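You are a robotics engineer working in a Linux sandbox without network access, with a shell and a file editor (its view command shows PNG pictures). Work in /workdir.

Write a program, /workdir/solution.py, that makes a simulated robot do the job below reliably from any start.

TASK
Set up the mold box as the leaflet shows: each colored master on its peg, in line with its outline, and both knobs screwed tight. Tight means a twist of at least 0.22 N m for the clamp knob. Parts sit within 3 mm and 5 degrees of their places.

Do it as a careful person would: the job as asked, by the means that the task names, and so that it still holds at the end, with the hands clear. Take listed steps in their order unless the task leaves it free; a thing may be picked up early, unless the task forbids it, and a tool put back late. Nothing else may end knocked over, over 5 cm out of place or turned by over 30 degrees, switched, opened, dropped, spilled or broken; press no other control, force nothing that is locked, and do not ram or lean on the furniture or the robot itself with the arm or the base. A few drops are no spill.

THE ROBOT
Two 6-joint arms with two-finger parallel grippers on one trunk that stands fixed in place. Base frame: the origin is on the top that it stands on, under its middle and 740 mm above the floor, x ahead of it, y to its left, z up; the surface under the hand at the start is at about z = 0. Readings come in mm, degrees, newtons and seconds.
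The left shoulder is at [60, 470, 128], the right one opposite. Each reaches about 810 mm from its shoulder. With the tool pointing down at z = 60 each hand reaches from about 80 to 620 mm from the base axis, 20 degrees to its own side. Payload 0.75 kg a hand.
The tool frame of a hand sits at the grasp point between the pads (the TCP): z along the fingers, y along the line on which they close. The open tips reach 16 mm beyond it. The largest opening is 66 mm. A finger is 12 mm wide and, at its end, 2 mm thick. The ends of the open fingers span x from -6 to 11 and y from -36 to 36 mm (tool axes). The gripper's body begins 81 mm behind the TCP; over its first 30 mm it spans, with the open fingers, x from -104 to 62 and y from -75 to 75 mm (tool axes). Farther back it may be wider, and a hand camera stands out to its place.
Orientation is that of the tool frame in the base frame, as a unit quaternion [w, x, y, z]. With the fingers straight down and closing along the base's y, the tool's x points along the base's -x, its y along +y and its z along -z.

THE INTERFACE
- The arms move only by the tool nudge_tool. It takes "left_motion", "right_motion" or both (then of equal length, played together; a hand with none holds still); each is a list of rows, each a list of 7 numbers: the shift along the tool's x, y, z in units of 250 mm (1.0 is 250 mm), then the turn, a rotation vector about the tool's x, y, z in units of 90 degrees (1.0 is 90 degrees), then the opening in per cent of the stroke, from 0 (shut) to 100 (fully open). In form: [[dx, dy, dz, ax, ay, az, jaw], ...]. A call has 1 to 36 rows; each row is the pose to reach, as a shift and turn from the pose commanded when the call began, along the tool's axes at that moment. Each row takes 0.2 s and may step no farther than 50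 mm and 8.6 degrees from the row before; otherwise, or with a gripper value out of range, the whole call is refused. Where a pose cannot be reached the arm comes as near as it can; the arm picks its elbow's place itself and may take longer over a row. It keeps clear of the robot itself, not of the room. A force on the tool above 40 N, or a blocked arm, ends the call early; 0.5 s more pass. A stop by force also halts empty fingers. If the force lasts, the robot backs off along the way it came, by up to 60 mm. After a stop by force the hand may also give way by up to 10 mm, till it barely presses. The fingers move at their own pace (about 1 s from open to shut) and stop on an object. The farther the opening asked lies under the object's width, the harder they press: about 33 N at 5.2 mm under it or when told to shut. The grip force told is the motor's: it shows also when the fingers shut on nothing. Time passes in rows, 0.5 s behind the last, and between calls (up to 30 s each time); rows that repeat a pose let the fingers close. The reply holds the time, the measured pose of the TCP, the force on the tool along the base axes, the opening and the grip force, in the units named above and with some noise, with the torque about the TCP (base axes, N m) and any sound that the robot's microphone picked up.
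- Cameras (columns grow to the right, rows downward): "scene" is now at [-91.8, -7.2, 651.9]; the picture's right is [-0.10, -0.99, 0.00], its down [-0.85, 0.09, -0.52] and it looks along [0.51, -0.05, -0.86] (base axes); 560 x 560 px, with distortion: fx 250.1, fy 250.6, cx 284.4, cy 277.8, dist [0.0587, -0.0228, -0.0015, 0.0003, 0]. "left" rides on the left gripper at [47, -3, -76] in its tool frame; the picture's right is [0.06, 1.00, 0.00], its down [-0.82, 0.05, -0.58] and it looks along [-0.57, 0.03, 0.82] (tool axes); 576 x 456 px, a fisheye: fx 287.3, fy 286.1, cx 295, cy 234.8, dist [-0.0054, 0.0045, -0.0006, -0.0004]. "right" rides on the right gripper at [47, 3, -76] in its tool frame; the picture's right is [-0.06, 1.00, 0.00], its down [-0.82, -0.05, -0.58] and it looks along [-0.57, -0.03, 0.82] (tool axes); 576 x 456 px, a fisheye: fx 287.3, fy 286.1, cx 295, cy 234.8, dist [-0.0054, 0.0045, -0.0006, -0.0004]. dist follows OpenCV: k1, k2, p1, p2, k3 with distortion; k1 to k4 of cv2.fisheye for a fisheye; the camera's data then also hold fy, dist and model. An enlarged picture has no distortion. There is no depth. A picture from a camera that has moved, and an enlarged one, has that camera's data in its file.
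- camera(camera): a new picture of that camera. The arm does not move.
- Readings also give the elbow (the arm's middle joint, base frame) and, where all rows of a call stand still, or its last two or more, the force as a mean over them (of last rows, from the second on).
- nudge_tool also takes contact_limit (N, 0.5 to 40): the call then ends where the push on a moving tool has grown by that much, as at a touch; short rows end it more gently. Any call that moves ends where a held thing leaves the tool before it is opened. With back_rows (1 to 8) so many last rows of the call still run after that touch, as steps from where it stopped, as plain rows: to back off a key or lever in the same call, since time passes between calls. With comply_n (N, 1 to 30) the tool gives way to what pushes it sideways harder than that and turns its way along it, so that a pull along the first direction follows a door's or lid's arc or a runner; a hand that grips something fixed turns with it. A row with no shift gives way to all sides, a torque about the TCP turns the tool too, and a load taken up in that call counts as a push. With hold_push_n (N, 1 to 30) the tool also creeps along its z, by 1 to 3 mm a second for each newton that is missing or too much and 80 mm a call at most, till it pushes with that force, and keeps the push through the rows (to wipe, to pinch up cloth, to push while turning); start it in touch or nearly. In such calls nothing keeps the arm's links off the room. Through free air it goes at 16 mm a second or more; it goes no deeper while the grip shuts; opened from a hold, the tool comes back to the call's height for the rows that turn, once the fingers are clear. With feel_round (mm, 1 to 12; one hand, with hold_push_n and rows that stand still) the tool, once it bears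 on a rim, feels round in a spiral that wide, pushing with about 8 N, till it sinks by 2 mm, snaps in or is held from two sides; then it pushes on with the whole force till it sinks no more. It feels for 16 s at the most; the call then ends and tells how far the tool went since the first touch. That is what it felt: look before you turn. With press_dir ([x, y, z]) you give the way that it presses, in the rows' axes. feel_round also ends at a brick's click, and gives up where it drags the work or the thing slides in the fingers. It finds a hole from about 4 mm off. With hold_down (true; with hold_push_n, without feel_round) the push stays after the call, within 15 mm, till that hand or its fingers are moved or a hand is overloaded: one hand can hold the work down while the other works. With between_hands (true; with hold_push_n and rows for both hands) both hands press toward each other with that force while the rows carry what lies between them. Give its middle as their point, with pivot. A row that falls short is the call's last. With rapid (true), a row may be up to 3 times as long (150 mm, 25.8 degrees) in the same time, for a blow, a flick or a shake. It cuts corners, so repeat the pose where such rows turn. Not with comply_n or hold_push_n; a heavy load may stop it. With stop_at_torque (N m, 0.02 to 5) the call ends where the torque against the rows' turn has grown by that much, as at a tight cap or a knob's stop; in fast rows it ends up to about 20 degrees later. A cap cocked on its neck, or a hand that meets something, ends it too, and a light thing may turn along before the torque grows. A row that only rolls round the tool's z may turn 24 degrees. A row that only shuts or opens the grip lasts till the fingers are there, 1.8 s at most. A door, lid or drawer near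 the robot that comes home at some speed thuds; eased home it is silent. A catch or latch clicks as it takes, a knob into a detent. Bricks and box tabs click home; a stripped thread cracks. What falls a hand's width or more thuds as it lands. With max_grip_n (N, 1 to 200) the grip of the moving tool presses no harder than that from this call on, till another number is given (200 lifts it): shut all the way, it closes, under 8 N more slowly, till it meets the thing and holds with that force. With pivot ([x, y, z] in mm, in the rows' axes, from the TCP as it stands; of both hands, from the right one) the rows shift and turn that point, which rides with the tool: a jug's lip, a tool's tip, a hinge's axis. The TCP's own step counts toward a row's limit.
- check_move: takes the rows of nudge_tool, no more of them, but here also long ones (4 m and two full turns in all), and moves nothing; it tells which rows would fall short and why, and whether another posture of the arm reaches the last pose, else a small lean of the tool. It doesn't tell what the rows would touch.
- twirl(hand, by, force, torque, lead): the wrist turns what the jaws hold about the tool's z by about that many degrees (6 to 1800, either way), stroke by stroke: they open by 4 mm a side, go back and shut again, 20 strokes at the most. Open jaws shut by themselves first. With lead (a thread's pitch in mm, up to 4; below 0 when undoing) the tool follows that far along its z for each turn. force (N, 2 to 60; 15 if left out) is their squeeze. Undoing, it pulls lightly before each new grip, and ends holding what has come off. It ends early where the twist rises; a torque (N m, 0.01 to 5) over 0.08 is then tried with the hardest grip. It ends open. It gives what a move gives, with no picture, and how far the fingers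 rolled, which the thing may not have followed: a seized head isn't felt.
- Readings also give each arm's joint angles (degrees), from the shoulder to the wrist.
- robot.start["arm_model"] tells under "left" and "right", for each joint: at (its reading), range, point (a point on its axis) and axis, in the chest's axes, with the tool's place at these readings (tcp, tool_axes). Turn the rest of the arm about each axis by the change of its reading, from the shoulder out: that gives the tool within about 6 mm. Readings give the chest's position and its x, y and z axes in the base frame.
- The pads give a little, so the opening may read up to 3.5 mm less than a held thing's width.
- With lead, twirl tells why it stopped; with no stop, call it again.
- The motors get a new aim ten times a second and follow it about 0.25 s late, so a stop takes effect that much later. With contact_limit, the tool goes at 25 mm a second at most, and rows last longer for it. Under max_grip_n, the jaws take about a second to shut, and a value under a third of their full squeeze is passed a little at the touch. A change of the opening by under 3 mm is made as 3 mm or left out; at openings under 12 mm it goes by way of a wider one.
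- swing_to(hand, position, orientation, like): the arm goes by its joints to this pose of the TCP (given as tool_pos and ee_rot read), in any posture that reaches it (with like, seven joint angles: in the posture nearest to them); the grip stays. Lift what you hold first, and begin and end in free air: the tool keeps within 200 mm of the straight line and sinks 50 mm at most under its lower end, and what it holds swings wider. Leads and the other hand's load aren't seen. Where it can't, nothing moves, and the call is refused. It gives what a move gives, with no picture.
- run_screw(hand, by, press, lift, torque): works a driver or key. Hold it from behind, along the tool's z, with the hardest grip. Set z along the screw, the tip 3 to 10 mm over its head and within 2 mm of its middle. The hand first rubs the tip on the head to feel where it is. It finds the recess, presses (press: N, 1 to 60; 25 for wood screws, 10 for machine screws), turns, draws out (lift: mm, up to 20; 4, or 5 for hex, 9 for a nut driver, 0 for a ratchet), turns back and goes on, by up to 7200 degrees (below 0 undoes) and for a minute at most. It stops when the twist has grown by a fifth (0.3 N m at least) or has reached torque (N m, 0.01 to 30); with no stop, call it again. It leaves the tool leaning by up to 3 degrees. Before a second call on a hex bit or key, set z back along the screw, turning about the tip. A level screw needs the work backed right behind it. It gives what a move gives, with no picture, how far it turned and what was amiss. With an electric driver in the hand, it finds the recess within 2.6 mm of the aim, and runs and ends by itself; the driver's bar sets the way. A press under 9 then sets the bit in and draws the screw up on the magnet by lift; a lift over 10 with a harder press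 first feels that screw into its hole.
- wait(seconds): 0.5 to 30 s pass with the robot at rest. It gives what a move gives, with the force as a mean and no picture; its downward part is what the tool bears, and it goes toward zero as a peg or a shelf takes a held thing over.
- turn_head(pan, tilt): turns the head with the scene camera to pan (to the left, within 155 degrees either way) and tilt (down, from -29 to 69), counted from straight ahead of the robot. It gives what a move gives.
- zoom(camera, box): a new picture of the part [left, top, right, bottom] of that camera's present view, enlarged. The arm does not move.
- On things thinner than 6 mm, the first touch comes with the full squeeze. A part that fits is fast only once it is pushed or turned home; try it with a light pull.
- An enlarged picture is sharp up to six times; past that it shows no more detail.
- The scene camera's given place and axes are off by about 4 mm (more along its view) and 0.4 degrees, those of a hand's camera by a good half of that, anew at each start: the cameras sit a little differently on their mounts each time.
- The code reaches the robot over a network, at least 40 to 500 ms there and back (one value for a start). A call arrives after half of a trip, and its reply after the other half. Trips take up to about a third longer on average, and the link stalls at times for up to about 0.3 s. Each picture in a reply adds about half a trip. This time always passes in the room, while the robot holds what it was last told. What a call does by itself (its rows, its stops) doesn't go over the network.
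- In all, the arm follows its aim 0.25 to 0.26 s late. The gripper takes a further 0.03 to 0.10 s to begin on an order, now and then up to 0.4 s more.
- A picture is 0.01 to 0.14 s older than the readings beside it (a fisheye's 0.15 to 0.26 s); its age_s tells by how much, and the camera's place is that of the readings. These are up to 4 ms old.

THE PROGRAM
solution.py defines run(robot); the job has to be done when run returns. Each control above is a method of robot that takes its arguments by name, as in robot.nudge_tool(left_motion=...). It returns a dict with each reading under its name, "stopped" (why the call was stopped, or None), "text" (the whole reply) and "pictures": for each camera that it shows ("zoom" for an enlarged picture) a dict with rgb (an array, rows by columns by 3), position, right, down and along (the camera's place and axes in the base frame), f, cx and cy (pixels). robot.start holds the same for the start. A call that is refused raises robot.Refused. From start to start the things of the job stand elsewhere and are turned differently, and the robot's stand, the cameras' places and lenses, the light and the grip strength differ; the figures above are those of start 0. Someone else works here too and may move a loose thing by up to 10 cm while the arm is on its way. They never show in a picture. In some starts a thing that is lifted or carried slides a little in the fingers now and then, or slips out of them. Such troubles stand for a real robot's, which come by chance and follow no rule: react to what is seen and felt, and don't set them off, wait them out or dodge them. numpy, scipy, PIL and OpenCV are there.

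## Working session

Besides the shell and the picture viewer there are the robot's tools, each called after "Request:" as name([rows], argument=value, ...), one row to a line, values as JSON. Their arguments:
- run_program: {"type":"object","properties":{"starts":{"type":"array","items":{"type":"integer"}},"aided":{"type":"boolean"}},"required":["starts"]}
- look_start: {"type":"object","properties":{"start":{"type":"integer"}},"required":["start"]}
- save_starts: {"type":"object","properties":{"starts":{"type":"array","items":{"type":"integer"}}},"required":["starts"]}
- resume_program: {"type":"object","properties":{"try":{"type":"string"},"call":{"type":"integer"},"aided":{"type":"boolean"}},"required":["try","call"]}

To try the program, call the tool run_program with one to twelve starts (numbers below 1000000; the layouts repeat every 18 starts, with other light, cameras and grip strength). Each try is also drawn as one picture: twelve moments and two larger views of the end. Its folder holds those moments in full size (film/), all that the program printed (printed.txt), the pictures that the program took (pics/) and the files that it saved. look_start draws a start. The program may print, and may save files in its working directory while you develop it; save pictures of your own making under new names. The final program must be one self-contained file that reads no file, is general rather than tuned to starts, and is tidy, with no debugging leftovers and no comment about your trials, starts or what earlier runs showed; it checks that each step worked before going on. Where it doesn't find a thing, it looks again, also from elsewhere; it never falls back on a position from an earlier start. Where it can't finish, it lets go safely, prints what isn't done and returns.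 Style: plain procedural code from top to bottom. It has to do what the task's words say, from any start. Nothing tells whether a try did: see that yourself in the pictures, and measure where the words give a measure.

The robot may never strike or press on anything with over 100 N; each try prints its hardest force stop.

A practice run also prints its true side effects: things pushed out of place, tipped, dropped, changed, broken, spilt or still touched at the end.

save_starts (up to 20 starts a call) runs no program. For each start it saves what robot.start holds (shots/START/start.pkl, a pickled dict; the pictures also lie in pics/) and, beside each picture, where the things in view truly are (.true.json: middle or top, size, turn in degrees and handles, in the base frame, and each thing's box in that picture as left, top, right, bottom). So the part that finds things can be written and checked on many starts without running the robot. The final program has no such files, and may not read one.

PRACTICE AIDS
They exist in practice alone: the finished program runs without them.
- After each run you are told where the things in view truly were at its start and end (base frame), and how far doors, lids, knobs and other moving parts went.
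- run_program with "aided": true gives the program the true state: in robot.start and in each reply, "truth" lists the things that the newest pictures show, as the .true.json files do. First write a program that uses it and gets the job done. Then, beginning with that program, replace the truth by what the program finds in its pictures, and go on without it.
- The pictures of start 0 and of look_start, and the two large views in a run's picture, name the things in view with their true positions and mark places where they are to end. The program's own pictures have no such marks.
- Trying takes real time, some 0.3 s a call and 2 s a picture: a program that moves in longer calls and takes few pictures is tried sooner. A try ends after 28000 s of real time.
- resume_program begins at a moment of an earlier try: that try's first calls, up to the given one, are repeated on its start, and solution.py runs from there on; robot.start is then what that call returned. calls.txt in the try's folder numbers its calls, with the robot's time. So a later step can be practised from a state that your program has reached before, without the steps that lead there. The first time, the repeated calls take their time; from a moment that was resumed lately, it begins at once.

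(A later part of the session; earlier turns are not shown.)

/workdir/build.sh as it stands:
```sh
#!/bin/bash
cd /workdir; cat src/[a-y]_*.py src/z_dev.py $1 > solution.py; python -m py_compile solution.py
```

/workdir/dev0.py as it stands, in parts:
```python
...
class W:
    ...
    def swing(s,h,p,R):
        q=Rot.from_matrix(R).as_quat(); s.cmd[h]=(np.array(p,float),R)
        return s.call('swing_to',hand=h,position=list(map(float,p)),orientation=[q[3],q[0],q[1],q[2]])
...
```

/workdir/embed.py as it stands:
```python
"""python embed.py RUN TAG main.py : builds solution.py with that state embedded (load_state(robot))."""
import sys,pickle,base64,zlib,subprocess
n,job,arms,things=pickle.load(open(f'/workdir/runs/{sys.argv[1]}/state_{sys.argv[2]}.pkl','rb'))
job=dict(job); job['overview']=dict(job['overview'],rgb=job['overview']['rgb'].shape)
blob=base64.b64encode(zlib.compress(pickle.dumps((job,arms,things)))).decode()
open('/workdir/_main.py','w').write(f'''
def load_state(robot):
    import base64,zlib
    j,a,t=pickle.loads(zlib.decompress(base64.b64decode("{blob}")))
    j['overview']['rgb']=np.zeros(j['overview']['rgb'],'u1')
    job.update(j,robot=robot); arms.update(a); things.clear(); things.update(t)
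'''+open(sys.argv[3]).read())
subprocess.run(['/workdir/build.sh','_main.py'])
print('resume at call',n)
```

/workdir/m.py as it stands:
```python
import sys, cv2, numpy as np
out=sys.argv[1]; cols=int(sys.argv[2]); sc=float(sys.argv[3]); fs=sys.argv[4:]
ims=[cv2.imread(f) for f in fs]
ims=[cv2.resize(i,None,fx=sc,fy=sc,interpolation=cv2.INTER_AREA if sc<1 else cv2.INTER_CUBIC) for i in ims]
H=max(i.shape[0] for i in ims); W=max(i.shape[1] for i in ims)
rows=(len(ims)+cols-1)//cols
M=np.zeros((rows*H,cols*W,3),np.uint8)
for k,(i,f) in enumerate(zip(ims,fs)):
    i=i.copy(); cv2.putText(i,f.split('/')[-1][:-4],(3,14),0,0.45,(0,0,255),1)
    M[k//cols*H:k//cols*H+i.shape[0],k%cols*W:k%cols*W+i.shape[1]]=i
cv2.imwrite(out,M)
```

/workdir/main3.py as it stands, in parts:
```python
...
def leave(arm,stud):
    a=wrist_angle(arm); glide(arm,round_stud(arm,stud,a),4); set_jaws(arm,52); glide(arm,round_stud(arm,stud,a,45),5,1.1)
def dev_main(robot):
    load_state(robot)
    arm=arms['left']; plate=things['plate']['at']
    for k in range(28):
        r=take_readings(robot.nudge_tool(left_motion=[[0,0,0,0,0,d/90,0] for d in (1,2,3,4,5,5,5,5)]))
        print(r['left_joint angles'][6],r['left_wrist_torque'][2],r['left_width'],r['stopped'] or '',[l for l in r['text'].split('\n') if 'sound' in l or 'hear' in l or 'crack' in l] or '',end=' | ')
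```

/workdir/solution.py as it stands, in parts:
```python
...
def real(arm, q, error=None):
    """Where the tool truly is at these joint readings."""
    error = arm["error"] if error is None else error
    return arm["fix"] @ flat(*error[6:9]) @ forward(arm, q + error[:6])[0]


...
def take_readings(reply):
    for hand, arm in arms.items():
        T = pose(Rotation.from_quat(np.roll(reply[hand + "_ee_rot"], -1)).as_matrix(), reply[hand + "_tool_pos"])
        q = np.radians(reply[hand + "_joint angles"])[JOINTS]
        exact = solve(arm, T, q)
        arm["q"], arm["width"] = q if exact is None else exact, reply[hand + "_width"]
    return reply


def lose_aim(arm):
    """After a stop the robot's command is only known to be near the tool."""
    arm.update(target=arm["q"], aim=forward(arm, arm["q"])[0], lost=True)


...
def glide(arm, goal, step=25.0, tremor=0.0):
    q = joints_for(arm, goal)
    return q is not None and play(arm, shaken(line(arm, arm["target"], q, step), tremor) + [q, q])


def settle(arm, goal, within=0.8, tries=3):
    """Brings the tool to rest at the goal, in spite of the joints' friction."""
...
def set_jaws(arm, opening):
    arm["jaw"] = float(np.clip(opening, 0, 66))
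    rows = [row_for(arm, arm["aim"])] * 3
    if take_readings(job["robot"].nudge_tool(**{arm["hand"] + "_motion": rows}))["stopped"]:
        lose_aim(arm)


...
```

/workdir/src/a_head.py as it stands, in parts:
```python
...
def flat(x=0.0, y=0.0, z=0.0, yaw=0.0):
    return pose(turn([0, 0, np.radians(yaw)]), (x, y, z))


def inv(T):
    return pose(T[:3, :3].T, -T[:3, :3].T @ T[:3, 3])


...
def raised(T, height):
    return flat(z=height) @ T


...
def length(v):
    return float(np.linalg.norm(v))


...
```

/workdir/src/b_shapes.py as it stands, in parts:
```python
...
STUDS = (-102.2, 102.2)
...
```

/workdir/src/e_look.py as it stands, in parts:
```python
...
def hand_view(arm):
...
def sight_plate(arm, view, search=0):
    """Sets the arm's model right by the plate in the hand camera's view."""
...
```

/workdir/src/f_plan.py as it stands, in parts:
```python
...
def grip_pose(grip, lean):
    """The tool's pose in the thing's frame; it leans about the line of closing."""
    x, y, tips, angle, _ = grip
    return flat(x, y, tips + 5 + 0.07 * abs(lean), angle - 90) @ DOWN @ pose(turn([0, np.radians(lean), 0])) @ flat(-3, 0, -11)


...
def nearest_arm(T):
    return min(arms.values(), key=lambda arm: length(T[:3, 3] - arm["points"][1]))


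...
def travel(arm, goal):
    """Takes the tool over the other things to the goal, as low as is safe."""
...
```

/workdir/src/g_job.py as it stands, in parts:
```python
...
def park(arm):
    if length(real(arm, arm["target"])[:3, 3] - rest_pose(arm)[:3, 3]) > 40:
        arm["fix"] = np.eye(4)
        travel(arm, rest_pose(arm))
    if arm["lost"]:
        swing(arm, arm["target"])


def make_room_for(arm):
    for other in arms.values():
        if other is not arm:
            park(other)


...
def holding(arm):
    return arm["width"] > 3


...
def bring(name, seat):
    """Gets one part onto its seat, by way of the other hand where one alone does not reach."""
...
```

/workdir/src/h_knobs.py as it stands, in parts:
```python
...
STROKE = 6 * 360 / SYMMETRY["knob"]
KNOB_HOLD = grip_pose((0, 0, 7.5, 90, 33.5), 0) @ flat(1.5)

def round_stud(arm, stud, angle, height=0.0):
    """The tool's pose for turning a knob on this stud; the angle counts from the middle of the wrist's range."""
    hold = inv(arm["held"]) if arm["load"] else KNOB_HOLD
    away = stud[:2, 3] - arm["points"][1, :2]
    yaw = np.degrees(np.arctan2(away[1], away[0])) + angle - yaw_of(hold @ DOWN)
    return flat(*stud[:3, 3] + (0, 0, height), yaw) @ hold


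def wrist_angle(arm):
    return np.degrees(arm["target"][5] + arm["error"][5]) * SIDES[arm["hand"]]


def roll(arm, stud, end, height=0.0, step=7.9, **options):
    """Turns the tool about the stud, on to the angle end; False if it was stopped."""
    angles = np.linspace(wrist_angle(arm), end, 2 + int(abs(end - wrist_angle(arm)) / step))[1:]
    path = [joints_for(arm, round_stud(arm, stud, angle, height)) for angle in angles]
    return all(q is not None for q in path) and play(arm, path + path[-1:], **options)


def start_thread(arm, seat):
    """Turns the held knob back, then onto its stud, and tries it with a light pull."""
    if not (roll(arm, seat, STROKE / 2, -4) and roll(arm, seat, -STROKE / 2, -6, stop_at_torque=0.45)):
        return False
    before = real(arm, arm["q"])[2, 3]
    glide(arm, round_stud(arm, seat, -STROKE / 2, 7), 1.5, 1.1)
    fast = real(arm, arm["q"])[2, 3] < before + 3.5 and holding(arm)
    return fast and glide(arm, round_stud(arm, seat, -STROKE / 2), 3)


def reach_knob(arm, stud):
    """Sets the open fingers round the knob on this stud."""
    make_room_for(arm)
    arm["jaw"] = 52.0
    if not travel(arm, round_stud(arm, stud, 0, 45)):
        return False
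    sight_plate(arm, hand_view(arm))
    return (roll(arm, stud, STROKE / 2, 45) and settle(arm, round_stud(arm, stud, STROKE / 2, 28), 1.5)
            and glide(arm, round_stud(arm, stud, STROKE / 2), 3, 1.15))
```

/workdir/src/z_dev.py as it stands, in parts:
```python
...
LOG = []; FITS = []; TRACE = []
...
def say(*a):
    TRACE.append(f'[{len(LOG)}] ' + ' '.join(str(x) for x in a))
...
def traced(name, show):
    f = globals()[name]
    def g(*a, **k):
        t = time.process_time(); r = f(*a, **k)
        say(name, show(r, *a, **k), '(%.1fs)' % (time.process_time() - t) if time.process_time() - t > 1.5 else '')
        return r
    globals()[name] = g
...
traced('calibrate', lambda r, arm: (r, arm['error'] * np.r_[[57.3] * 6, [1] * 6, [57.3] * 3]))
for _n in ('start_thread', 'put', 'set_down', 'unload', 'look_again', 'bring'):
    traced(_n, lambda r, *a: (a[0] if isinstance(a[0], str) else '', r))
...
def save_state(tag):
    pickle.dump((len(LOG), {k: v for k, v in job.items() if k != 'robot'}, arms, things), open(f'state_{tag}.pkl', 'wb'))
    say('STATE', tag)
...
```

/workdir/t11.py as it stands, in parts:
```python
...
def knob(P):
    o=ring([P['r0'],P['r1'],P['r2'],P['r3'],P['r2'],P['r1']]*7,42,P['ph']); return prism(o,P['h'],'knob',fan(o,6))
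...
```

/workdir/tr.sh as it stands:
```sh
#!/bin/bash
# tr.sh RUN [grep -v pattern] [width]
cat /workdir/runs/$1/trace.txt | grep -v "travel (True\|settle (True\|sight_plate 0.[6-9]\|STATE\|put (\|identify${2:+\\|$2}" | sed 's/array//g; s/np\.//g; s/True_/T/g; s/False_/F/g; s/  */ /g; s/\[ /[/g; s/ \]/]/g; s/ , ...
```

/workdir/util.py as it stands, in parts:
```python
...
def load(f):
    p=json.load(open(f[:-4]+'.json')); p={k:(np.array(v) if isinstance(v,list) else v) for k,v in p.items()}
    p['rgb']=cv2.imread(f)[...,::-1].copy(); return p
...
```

```bash
cd /workdir; ./tr.sh 016_start0
```

```text
[0] relay_way ('left', 1.1, 'lean', 0, 'toolyaw', -26, 18, ([100., -60., 0., -128.6])) 
[2] fit#0 sight_thing 0.85 57 [-1.3 0.3 0.2 0. 0.1 2.1]
[6] pick ('knob 2', True, ('left', 1.1, 'lean', 0, 'toolyaw', -26, 18, ([100., -60., 0., -128.6])), 32.6) 
[9] fit#1 sight_load 0.67 45 [0.6 1.3 -0.6 0.2 0.6 -0.7]
[13] set_down ('', True) 
[16] fit#2 sight_thing 0.78 52 [0.2 -1.5 -1.2 -0.3 0.1 -1.2]
[20] pick ('knob 2', True, ('right', 0.3, 'lean', 0, 'toolyaw', 65, 18, ([240.5, -97.3, 71.6, -38.4])), 32.6) 
[22] fit#4 sight_load 0.75 51 [-1.5 0.7 -0.3 -0.2 0. 0.9]
[26] fit#6 sight_load 0.92 66 [-0. -0. -0.1 -0.4 0.2 0.5]
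[30] push 12 [-1.2 0.5 -0.2 0.2 -0.1 -0.2] F [-0.1 3.3 -4.6] w 32.2
[31] push 9 [-0.6 0.7 -0.1 1.2 -0.5 0.3] F [-1.3 -3.3 5.] w 32.2
[31] press_home (True, ([-0.6, 0.7, -0.1, 1.2, -0.5, 0.3])) 
[38] start_thread ('', True) 
[40] sits_right ('knob 2', True, ([0., 0., 0., 0., 0., 0.])) 
[40] bring ('knob 2', True) (4.9s)
[52] turn [0.2 0.7 -1.4] -155 Fz 1.7 Tz 0.1 w 32.2 
[62] turn [0.2 -1. -1.8] -154 Fz 1.4 Tz 0.11 w 32.6 
[72] turn [0.1 -2.1 -0.4] -154 Fz 3.2 Tz 0.11 w 32.9 
[82] turn [0.1 -0.2 -0.4] -154 Fz 4.1 Tz 0.14 w 32.6 
[88] fit#8 sight_thing 0.77 50 [-0.1 -0.7 -1.5 0.1 0.1 1.5]
[92] pick ('knob 1', True, ('left', 0.3, 'lean', 0, 'toolyaw', -38, 18, ([239.8, 107.1, 71.6, -141.2])), 32.2)
[94] fit#10 sight_load 0.77 47 [0.5 1.4 0.8 0.1 0.1 1.1]
[96] fit#12 sight_load 0.85 55 [-0. 0. 0.3 0.2 0.2 0.9]
[100] push 12 [0.4 -0.3 0.8 -0.1 -0. -0.] F [1. -3.9 -0.2] w 32.2
[101] push 9 [0.7 0.3 -0.8 -0.7 -0.4 -0.] F [-1.7 3.6 2.5] w 32.2
[101] press_home (True, ([0.7, 0.3, -0.8, -0.7, -0.4, -0.])) 
[106] STOP nudge_tool stopped in row 10 (left hand): the force on the tool passed its limit at 41 N (the readi
[107] start_thread ('', True) 
[109] sits_right ('knob 1', True, ([0., 0., 0., 0., 0., 0.])) 
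[109] bring ('knob 1', True) (1.7s)
[122] turn [0.8 -1. 0.7] -153 Fz 2.3 Tz 0.14 w 32.6 
[132] turn [-1.3 0.9 0.8] -153 Fz 6.1 Tz 0.14 w 32.6 
[143] turn [-1.4 0.8 -0.4] -154 Fz 4.4 Tz 0.15 w 32.2 
[154] turn [-0. -0.1 -1.1] -153 Fz 3.9 Tz 0.1 w 32.6 
[164] turn [-0.4 0. 0.1] -153 Fz 6.5 Tz 0.15 w 32.9 
[174] turn [0.3 -0.5 -0.2] -153 Fz 6.5 Tz 0.14 w 32.6 
[182] STOP nudge_tool stopped in row 18 (left hand): the torque grew by the amount asked; the commanded pose i
[182] turn [-0.4 0.3 -0.9] 23 Fz 0.2 Tz -0.18 w 32.2 STOP
[183] tight [-0.4 0.3 -0.9] 21 Fz -0.3 Tz 0.21 w 32.2 
[184] tight [-0.4 0.3 -0.9] 18 Fz -0.4 Tz 0.28 w 32.2 
[185] tight [-0.3 0.4 -0.9] 15 Fz -0.9 Tz 0.26 w 32.2 
[186] tight [-0.2 0.3 -0.9] 12 Fz -0.6 Tz 0.29 w 32.2 
[187] tight [-0.2 0.4 -0.9] 9 Fz 0.1 Tz 0.33 w 32.2 
[188] tight [-0.2 0.4 -0.9] 6 Fz -0.4 Tz 0.38 w 32.2 
[189] tight [-0.2 0.3 -0.9] 3 Fz 1.3 Tz 0.4 w 32.2 
[190] tight [-0.1 0.4 -0.9] 0 Fz 1.4 Tz 0.39 w 32.2 
[191] tight [-0.1 0.4 -1.] -3 Fz -0.3 Tz 0.41 w 32.2 
[192] tight [-0.1 0.3 -1.] -6 Fz 2.0 Tz 0.42 w 32.6 
[193] tight [0. 0.3 -1.] -9 Fz 0.1 Tz 0.46 w 32.6 
[194] tight [-0.1 0.2 -1.2] -12 Fz 1.8 Tz 0.45 w 32.6 
```

```bash
cd /workdir; cp main3.py main3_knobs.py; python - <<'E'
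s=open('main3_knobs.py').read().split('def dev_main')[0]
s+='''def dev_main(robot):
    load_state(robot)
    arm=arms['left']; plate=things['plate']['at']
    for k in range(28):
        r=take_readings(robot.nudge_tool(left_motion=[[0,0,0,0,0,d/90,0] for d in (1,2,3,4,5,5,5,5)]))
        print(r['left_joint angles'][6],r['left_wrist_torque'][2],r['left_width'],r['stopped'] or '',[l for l in r['text'].split('\\n') if 'sound' in l or 'hear' in l or 'crack' in l] or '',end=' | ')
'''
open('main3.py','w').write(s)
E
python embed.py 016_start0 snug main3.py; tail -2 runs/016_start0/calls.txt
```

```text
resume at call 182
496 1466.9 s nudge_tool
497 1467.0 s zoom
```

Request:
resume_program(try="016_start0", call=496)

```text
start 0: the program ran to its end; ended at 1529 s after 28 calls; force stops 1, the hardest at 41 N; side effects: mb knob0 is still touched; picture: runs/017_start0/film.png
truly, at the start (base frame, mm): heart master middle [7.0, -194.0, 9.0], turned 49.0 degrees; star master middle [546.0, -288.0, 9.0], turned -133.0 degrees; drop master middle [51.0, -95.0, 9.0], turned 44.0 degrees; hexagon master middle [526.0, -353.0, 9.0], turned -165.0 degrees; long wall middle [240.0, 267.0, 29.0], turned -89.0 degrees; short wall middle [198.0, 266.0, 29.0], turned -89.0 degrees; long wall middle [324.0, 268.0, 29.0], turned -89.0 degrees; short wall middle [282.0, 267.0, 29.0], turned -89.0 degrees; clamp frame middle [239.0, -306.0, 18.0], turned -95.0 degrees; clamp knob middle [84.0, 304.0, 10.0], turned 170.0 degrees; clamp knob middle [410.0, 237.0, 10.0], turned -169.0 degrees; wall rack middle [261.0, 267.0, 9.0], turned -89.0 degrees; leaflet middle [573.0, 82.0, 133.0], turned -97.0 degrees; frame rest middle [239.0, -306.0, 7.0], turned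 -95.0 degrees
truly, at the end (base frame, mm): heart master middle [258.0, 34.0, 27.0], turned -90.0 degrees; star master middle [259.0, -34.0, 27.0], turned -90.0 degrees; drop master middle [211.0, 34.0, 27.0], turned -91.0 degrees; hexagon master middle [210.0, -34.0, 27.0], turned -150.0 degrees; long wall middle [181.0, 0.0, 34.0], turned -90.0 degrees; short wall middle [235.0, 74.0, 34.0], turned 0.0 degrees; long wall middle [289.0, 0.0, 34.0], turned -90.0 degrees; short wall middle [235.0, -75.0, 35.0], turned 0.0 degrees; clamp frame middle [235.0, 1.0, 62.0], turned -90.0 degrees; clamp knob middle [235.0, 102.0, 74.0], turned 79.0 degrees; clamp knob middle [235.0, -102.0, 76.0], turned -34.0 degrees; wall rack middle [254.0, 269.0, 9.0], turned -88.0 degrees; frame rest middle [239.0, -306.0, 7.0], turned -95.0 degrees; leaflet middle [573.0, 82.0, 133.0], turned -97.0 degrees
-15.4 0.55 32.6   | -20.4 0.42 32.6   | -25.6 0.39 32.2   | -30.6 0.47 32.2   | -35.7 0.45 32.2   | -40.2 0.51 32.2   | -45.3 0.5 32.6   | -50.6 0.52 32.6   | -55.6 0.48 32.6   | -60.5 0.51 32.6   | -65.7 0.51 32.6   | -70.7 0.48 32.2   | -75.3 0.46 31.8   | -80.5 0.46 31.8   | -85.5 0.5 31.8   | -90.3 0.61 31.8   | -95.2 0.47 31.4   | -100.7 0.48 30.7   | -105.4 0.54 30.3   | -111.0 0.31 29.6   | -115.6 0.35 28.5   | -120.7 0.46 27.8   | -125.9 0.3 26.3   | -131.0 0.39 24.8   | -135.8 0.33 23.3   | -140.6 0.33 21.1   | -145.7 0.38 18.9   | -149.6 -0.03 0.0 stopped in row 4 (left hand): the held thing left the tool; the commanded pose is now the measured one  |
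```

```bash
cd /workdir; python - <<'E'
s=open('main3_knobs.py').read().split('def dev_main')[0]
s+='''def dev_main(robot):
    global KNOB_HOLD
    load_state(robot)
    arm=arms['left']; plate=things['plate']['at']
    stud=max((plate@flat(x,0,63) for x in STUDS),key=lambda T:T[1,3])
    r=robot.camera(camera='scene'); print([t for t in r.get('truth',[]) if 'knob' in t['name']])
    take_readings(robot.nudge_tool(left_motion=[[0,0,0,0,0,0,0]]*2)); lose_aim(arm)
    leave(arm,stud); swing(arm,arm['target'])
    reach_knob(arm,stud)
    for x,tips in ((1.5,7.5),(4,7.5),(0,5),(2,5),(4,5),(5.5,5)):
        KNOB_HOLD=grip_pose((0,0,tips,90,33.5),0)@flat(3-x)
        roll(arm,stud,100); settle(arm,round_stud(arm,stud,100),0.8,3); set_jaws(arm,0)
        out=[]
        for a in range(92,20,-8):
            ok=roll(arm,stud,a,step=3); r=LOG[-1][2]; out.append(int(r['left_wrist_torque'][2]*100))
            if not ok: break
        print((x,tips),out,r['left_width'],np.array(r['left_force']))
        roll(arm,stud,a+4); set_jaws(arm,52)
    print([l for l in r['text'].split('\\n') if 'mean' in l])
'''
open('main3.py','w').write(s)
E
python embed.py 016_start0 snug main3.py
```

```text
resume at call 182
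```

Request:
resume_program(try="016_start0", call=496, aided=true)

```text
start 0: the program ran to its end; ended at 1676 s after 105 calls; force stops 0; side effects: none; picture: runs/018_start0/film.png
truly, at the start (base frame, mm): heart master middle [7.0, -194.0, 9.0], turned 49.0 degrees; star master middle [546.0, -288.0, 9.0], turned -133.0 degrees; drop master middle [51.0, -95.0, 9.0], turned 44.0 degrees; hexagon master middle [526.0, -353.0, 9.0], turned -165.0 degrees; long wall middle [240.0, 267.0, 29.0], turned -89.0 degrees; short wall middle [198.0, 266.0, 29.0], turned -89.0 degrees; long wall middle [324.0, 268.0, 29.0], turned -89.0 degrees; short wall middle [282.0, 267.0, 29.0], turned -89.0 degrees; clamp frame middle [239.0, -306.0, 18.0], turned -95.0 degrees; clamp knob middle [84.0, 304.0, 10.0], turned 170.0 degrees; clamp knob middle [410.0, 237.0, 10.0], turned -169.0 degrees; wall rack middle [261.0, 267.0, 9.0], turned -89.0 degrees; leaflet middle [573.0, 82.0, 133.0], turned -97.0 degrees; frame rest middle [239.0, -306.0, 7.0], turned -95.0 degrees
truly, at the end (base frame, mm): heart master middle [258.0, 34.0, 27.0], turned -90.0 degrees; star master middle [259.0, -34.0, 27.0], turned -90.0 degrees; drop master middle [211.0, 34.0, 27.0], turned -91.0 degrees; hexagon master middle [210.0, -34.0, 27.0], turned -150.0 degrees; long wall middle [181.0, 0.0, 34.0], turned -90.0 degrees; short wall middle [235.0, 74.0, 34.0], turned 0.0 degrees; long wall middle [289.0, 0.0, 34.0], turned -90.0 degrees; short wall middle [235.0, -75.0, 35.0], turned 0.0 degrees; clamp frame middle [235.0, 1.0, 62.0], turned -90.0 degrees; clamp knob middle [235.0, 102.0, 74.0], turned 74.0 degrees; clamp knob middle [235.0, -102.0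, 76.0], turned -11.0 degrees; wall rack middle [254.0, 269.0, 9.0], turned -88.0 degrees; frame rest middle [239.0, -306.0, 7.0], turned -95.0 degrees; leaflet middle [573.0, 82.0, 133.0], turned -97.0 degrees
[{'name': 'clamp knob', 'centre': [235.0, 102.0, 74.0], 'size': [34.0, 34.0, 19.0], 'yaw': 124.0, 'tilt': 0, 'foot_top_z': [65.0, 84.0]}, {'name': 'clamp knob', 'centre': [235.0, -102.0, 76.0], 'size': [34.0, 34.0, 19.0], 'yaw': -34.0, 'tilt': 0, 'foot_top_z': [67.0, 86.0]}]
(1.5, 7.5) [46, 36, 44, 57, 52, 52, 61, 56, 51] 32.6 [-0.4  0.7  0.2]
(4, 7.5) [47, 54, 60, 50, 52, 62, 50, 48, 62] 32.6 [-2.6  3.  -3.3]
(0, 5) [52, 52, 51, 61, 49, 59, 70, 61, 79] 30.3 [-7.1  7.   6.5]
(2, 5) [39, 56, 57, 53, 68, 69, 65, 72, 66] 30.7 [  6.8 -11.   -5.9]
(4, 5) [41, 52, 63, 47, 45, 51, 38, 59, 55] 22.9 [ 12.5 -19.4  -9.5]
(5.5, 5) [51, 36, 62, 52, 41, 64, 50, 65, 55] 30.7 [ 5.  -8.6 -8.6]
[]
```

```bash
cd /workdir; python - <<'E'
def sub(p,a,b):
    s=open(p).read(); assert s.count(a)==1,(p,a,s.count(a)); open(p,'w').write(s.replace(a,b))
sub('src/d_arms.py','''        arm["q"], arm["width"] = q if exact is None else exact, reply[hand + "_width"]
''','''        arm.update(q=q if exact is None else exact, width=reply[hand + "_width"],
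                   push=reply[hand + "_force"][2], twist=reply[hand + "_wrist_torque"][2])
''')
H='src/h_knobs.py'
sub(H,'KNOB_HOLD = grip_pose((0, 0, 7.5, 90, 33.5), 0) @ flat(1.5)','KNOB_HOLD = grip_pose((0, 0, 7.5, 90, 33.5), 0) @ flat(0.7)\n# twists in N m above the wrist\'s own friction\nSNUG, TIGHT, FIRM = 0.14, 0.26, 0.42')
s=open(H).read()
s=s[:s.index('    before = real(arm')]+'''    before = real(arm, arm["q"])[2, 3]
    for pull in (0, 3, 6, 9, 12):
        glide(arm, round_stud(arm, seat, -STROKE / 2, pull), 3)
        if real(arm, arm["q"])[2, 3] > before + 3 or not holding(arm):
            return False
        if arm["push"] < -14:
            break
    glide(arm, round_stud(arm, seat, -STROKE / 2), 3)
    return True


def reach_knob(arm, stud):
    """Sets the open fingers round the knob on this stud, unless they are there."""
    if length((real(arm, arm["q"]) @ inv(KNOB_HOLD) - stud)[:3, 3]) < 8:
        return True
    make_room_for(arm)
    arm["jaw"] = 52.0
    if not travel(arm, round_stud(arm, stud, 0, 45)):
        return False
    sight_plate(arm, hand_view(arm))
    return (roll(arm, stud, STROKE / 2, 45) and settle(arm, round_stud(arm, stud, STROKE / 2, 28), 1.5)
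            and glide(arm, round_stud(arm, stud, STROKE / 2), 3, 1.15))


def grip_knob(arm, stud):
    """Turns the open hand back and shuts it on the knob."""
    if not (reach_knob(arm, stud) and roll(arm, stud, STROKE / 2) and settle(arm, round_stud(arm, stud, STROKE / 2), 1.2, 2)):
        return False
    set_jaws(arm, 0)
    return 30 < arm["width"] < 36


def release_knob(arm, stud):
    """Takes the twist and the push off the knob and opens the hand."""
    if arm["jaw"] == 0:
        glide(arm, round_stud(arm, stud, wrist_angle(arm) + 1.5), 4)
        set_jaws(arm, 52)


def run_down(stud):
    """Screws the knob down to about 1 mm over the frame, and notes the twist of the free-running wrist."""
    arm, twists = nearest_arm(stud), []
    while len(twists) < 5 and grip_knob(arm, stud) and roll(arm, stud, -STROKE / 2, -3, stop_at_torque=0.5):
        twists.append(arm["twist"])
        release_knob(arm, stud)
    release_knob(arm, stud)
    arm["idle"] = np.median(twists) if twists else 0.15
    return len(twists) > 0


def tighten(stud, wanted):
    """Turns the knob in short steps till the twist is as wanted or the fingers slip; gives the twist reached."""
    arm, twists, done = nearest_arm(stud), [0.0, 0.0], False
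    for _ in range(8):
        if done or not grip_knob(arm, stud):
            break
        while not done and wrist_angle(arm) > 20 - STROKE / 2 and arm["width"] > 30:
            roll(arm, stud, wrist_angle(arm) - (7 if twists[-1] > 0.09 else 20), step=5)
            twists.append(arm["twist"] - arm["idle"])
            done = np.median(twists[-3:]) >= wanted or sum(twist > 0.2 for twist in twists) >= 8
        release_knob(arm, stud)
    release_knob(arm, stud)
    return np.median(twists[-3:])
'''
open(H,'w').write(s)
sub('src/z_dev.py',"for _n in ('start_thread',","""_release_knob = release_knob
def release_knob(arm, stud):
    f = sys._getframe(1)
    if arm['jaw'] == 0: say('  release', f.f_code.co_name, arm['hand'], (real(arm, arm['q']) @ inv(KNOB_HOLD) - stud)[:3, 3], '%.0f' % wrist_angle(arm), arm['width'], [int(100 * t) for t in f.f_locals.get('twists', [])[-14:]])
    _release_knob(arm, stud)
traced('tighten', lambda r, stud, w: '%.2f of %.2f' % (r, w))
for _n in ('run_down', 'start_thread',""")
E
cat > main3.py <<'E'
def dev_main(robot):
    load_state(robot)
    def truth(): print([(t['yaw'],t['centre'][2]) for t in robot.camera(camera='scene').get('truth',[]) if 'knob' in t['name'] or t['name']=='clamp frame'])
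    plate=things['plate']['at']
    names=sorted(('knob 1','knob 2'),key=lambda n:things[n]['at'][1,3])
    studs=sorted((plate@flat(x,0,63) for x in STUDS),key=lambda T:T[1,3])
    for name,stud in zip(names,studs):
        ok=bring(name,raised(stud,6.6)) and run_down(stud); print(name,ok)
        if not ok: return
    save_state('both'); truth()
    for k,w in ((1,SNUG),(0,FIRM),(1,FIRM),(0,FIRM)):
        print('%.2f'%tighten(studs[k],w),end=' '); truth()
    for arm in arms.values(): park(arm)
    for k in range(3): truth(); robot.wait(seconds=30)
    truth()
E
python embed.py 011_start3 end main3.py
```

```text
resume at call 276
```

Request:
resume_program(try="011_start3", call=276, aided=true)

```text
start 3: the program ran to its end; ended at 939 s after 37 calls; force stops 0; side effects: none; picture: runs/019_start3/film.png
truly, at the start (base frame, mm): heart master middle [488.0, -389.0, 9.0], turned 92.0 degrees; star master middle [43.0, -212.0, 9.0], turned 35.0 degrees; drop master middle [159.0, -20.0, 9.0], turned -134.0 degrees; hexagon master middle [153.0, -155.0, 9.0], turned -119.0 degrees; long wall middle [145.0, 236.0, 29.0], turned -104.0 degrees; short wall middle [104.0, 246.0, 29.0], turned -104.0 degrees; long wall middle [227.0, 215.0, 29.0], turned -104.0 degrees; short wall middle [186.0, 226.0, 29.0], turned -104.0 degrees; clamp frame middle [333.0, -321.0, 18.0], turned -80.0 degrees; clamp knob middle [479.0, 308.0, 10.0], turned -64.0 degrees; clamp knob middle [446.0, 0.0, 10.0], turned 17.0 degrees; frame rest middle [333.0, -321.0, 7.0], turned -80.0 degrees; wall rack middle [166.0, 231.0, 9.0], turned -104.0 degrees; leaflet middle [627.0, -88.0, 133.0], turned -84.0 degrees
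truly, at the end (base frame, mm): heart master middle [308.0, -16.0, 27.0], turned -90.0 degrees; star master middle [308.0, -82.0, 27.0], turned -18.0 degrees; drop master middle [261.0, -16.0, 27.0], turned -89.0 degrees; hexagon master middle [260.0, -84.0, 27.0], turned -91.0 degrees; long wall middle [231.0, -50.0, 35.0], turned -90.0 degrees; short wall middle [286.0, 24.0, 35.0], turned 0.0 degrees; long wall middle [340.0, -50.0, 35.0], turned -90.0 degrees; short wall middle [285.0, -124.0, 35.0], turned -180.0 degrees; clamp frame middle [285.0, -50.0, 61.0], turned -90.0 degrees; clamp knob middle [479.0, 308.0, 10.0], turned -64.0 degrees; clamp knob middle [285.0, -152.0, 80.0], turned -37.0 degrees; frame rest middle [333.0, -321.0, 7.0], turned -80.0 degrees; wall rack middle [164.0, 232.0, 9.0], turned -104.0 degrees
knob 2 False
```

```bash
cd /workdir; ./tr.sh 019_start3 "sight_load\|sits_right" 130
```

```text
[0] relay_way ('right', 2.2, 'lean', 14, 'toolyaw', 77, 18, ([120., -30., 0., 154.3])) 
[2] fit#0 sight_thing 0.75 47 [0.3 -0.3 -0.3 -0.4 0.3 -2.4]
[6] pick ('knob 2', True, ('right', 2.2, 'lean', 14, 'toolyaw', 77, 18, ([120., -30., 0., 154.3])), 32.5) 
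[12] set_down ('', True) 
[14] fit#2 sight_thing 0.73 56 [-1.1 -0. -0. -0.1 0.2 0.1]
[18] pick ('knob 2', True, ('right', 0.2, 'lean', 0, 'toolyaw', 39, 18, ([296.7, -151.1, 71.6, 116.])), 32.5) 
[28] push 12 [0.4 0.7 0.2 0.1 0.1 0.] F [-0.1 -0.6 -1.2] w 32.5
[29] push 9 [0.4 0.4 -1.4 0.7 -0.4 0.] F [-0.4 -1.3 6.5] w 32.5
[29] press_home (True, ([0.4, 0.4, -1.4, 0.7, -0.4, 0.])) 
[30] STOP nudge_tool stopped in row 18 (right hand): the held thing left the tool; the commanded pose is now the measured one cloc
[30] start_thread ('', False) 
[33] unload ('', None) 
[37] find_part ('knob 2', True) 
[37] look_again ('knob 2', True) 
[37] relay_way None 
[37] relay_way None 
[37] bring ('knob 2', False) (7.6s)
```

```bash
cd /workdir; python - <<'E'
import pickle,numpy as np
s,L=pickle.load(open('runs/019_start3/log.pkl','rb'))
for k in range(26,33):
    n,a,r=L[k]
    m=a.get('right_motion')
    print(k+1,n,None if m is None else (len(m),np.round(m[-1],3).tolist()),r['clock'],r['right_tool_pos'],r['right_force'],r['right_wrist_torque'],r['right_width'],r['right_grip_force'],r['right_joint angles'][6])
print([l for l in L[29][2]['text'].split('\n') if not l.startswith(('left','right_','chest','head'))])
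E
ls runs/019_start3/pics/*.png | sed 's#.*/##' | tr '\n' ' '; P=runs/019_start3/pics; python m.py pics/a.png 3 0.7 $(ls $P/*right.png | tail -2) $(ls $P/*zoom.png | tail -1)
```

```text
27 nudge_tool (19, [-0.001, 0.001, 0.001, -0.001, 0.0, -0.0, 0.0]) 914.0 [285.1, -151.3, 107.5] [-0.4, -1.7, -1.3] [0.01, -0.05, 0.01] 32.5 29.8 20.1
28 nudge_tool (12, [0.0, -0.0, 0.052, 0.001, -0.0, -0.0, 0.0]) 917.3 [285.8, -150.1, 93.5] [-0.1, -0.6, -1.2] [0.08, -0.02, 0.02] 32.5 28.8 20.0
29 nudge_tool (9, [0.001, -0.001, 0.033, 0.0, 0.0, 0.0, 0.0]) 920.0 [285.6, -150.7, 91.9] [-0.4, -1.3, 6.5] [0.01, 0.02, 0.07] 32.5 28.5 20.1
30 nudge_tool (18, [0.014, 0.006, -0.012, -0.029, 0.004, -1.532, 0.0]) 924.7 [304.9, -163.3, 92.8] [-0.7, -1.9, 0.1] [0.01, -0.05, 0.07] 0.0 22.2 -109.7
31 nudge_tool (6, [0.005, -0.014, -0.092, 0.017, 0.004, -0.001, 0.0]) 926.8 [305.9, -163.0, 113.5] [-2.3, -3.1, -1.9] [0.0, -0.1, 0.03] 0.0 21.5 -109.9
32 nudge_tool (22, [-0.091, -0.023, -0.001, -0.003, -0.006, 1.409, 0.0]) 932.2 [290.2, -148.0, 120.2] [2.0, 0.5, 3.2] [-0.05, 0.05, 0.06] 0.0 21.7 20.2
328_right.png 334_right.png 341_right.png 347_right.png 350_right.png 361_right.png 364_scene.png 365_zoom.png Traceback (most recent call last):
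  File "<stdin>", line 6, in <module>
KeyError: 'clock'
```

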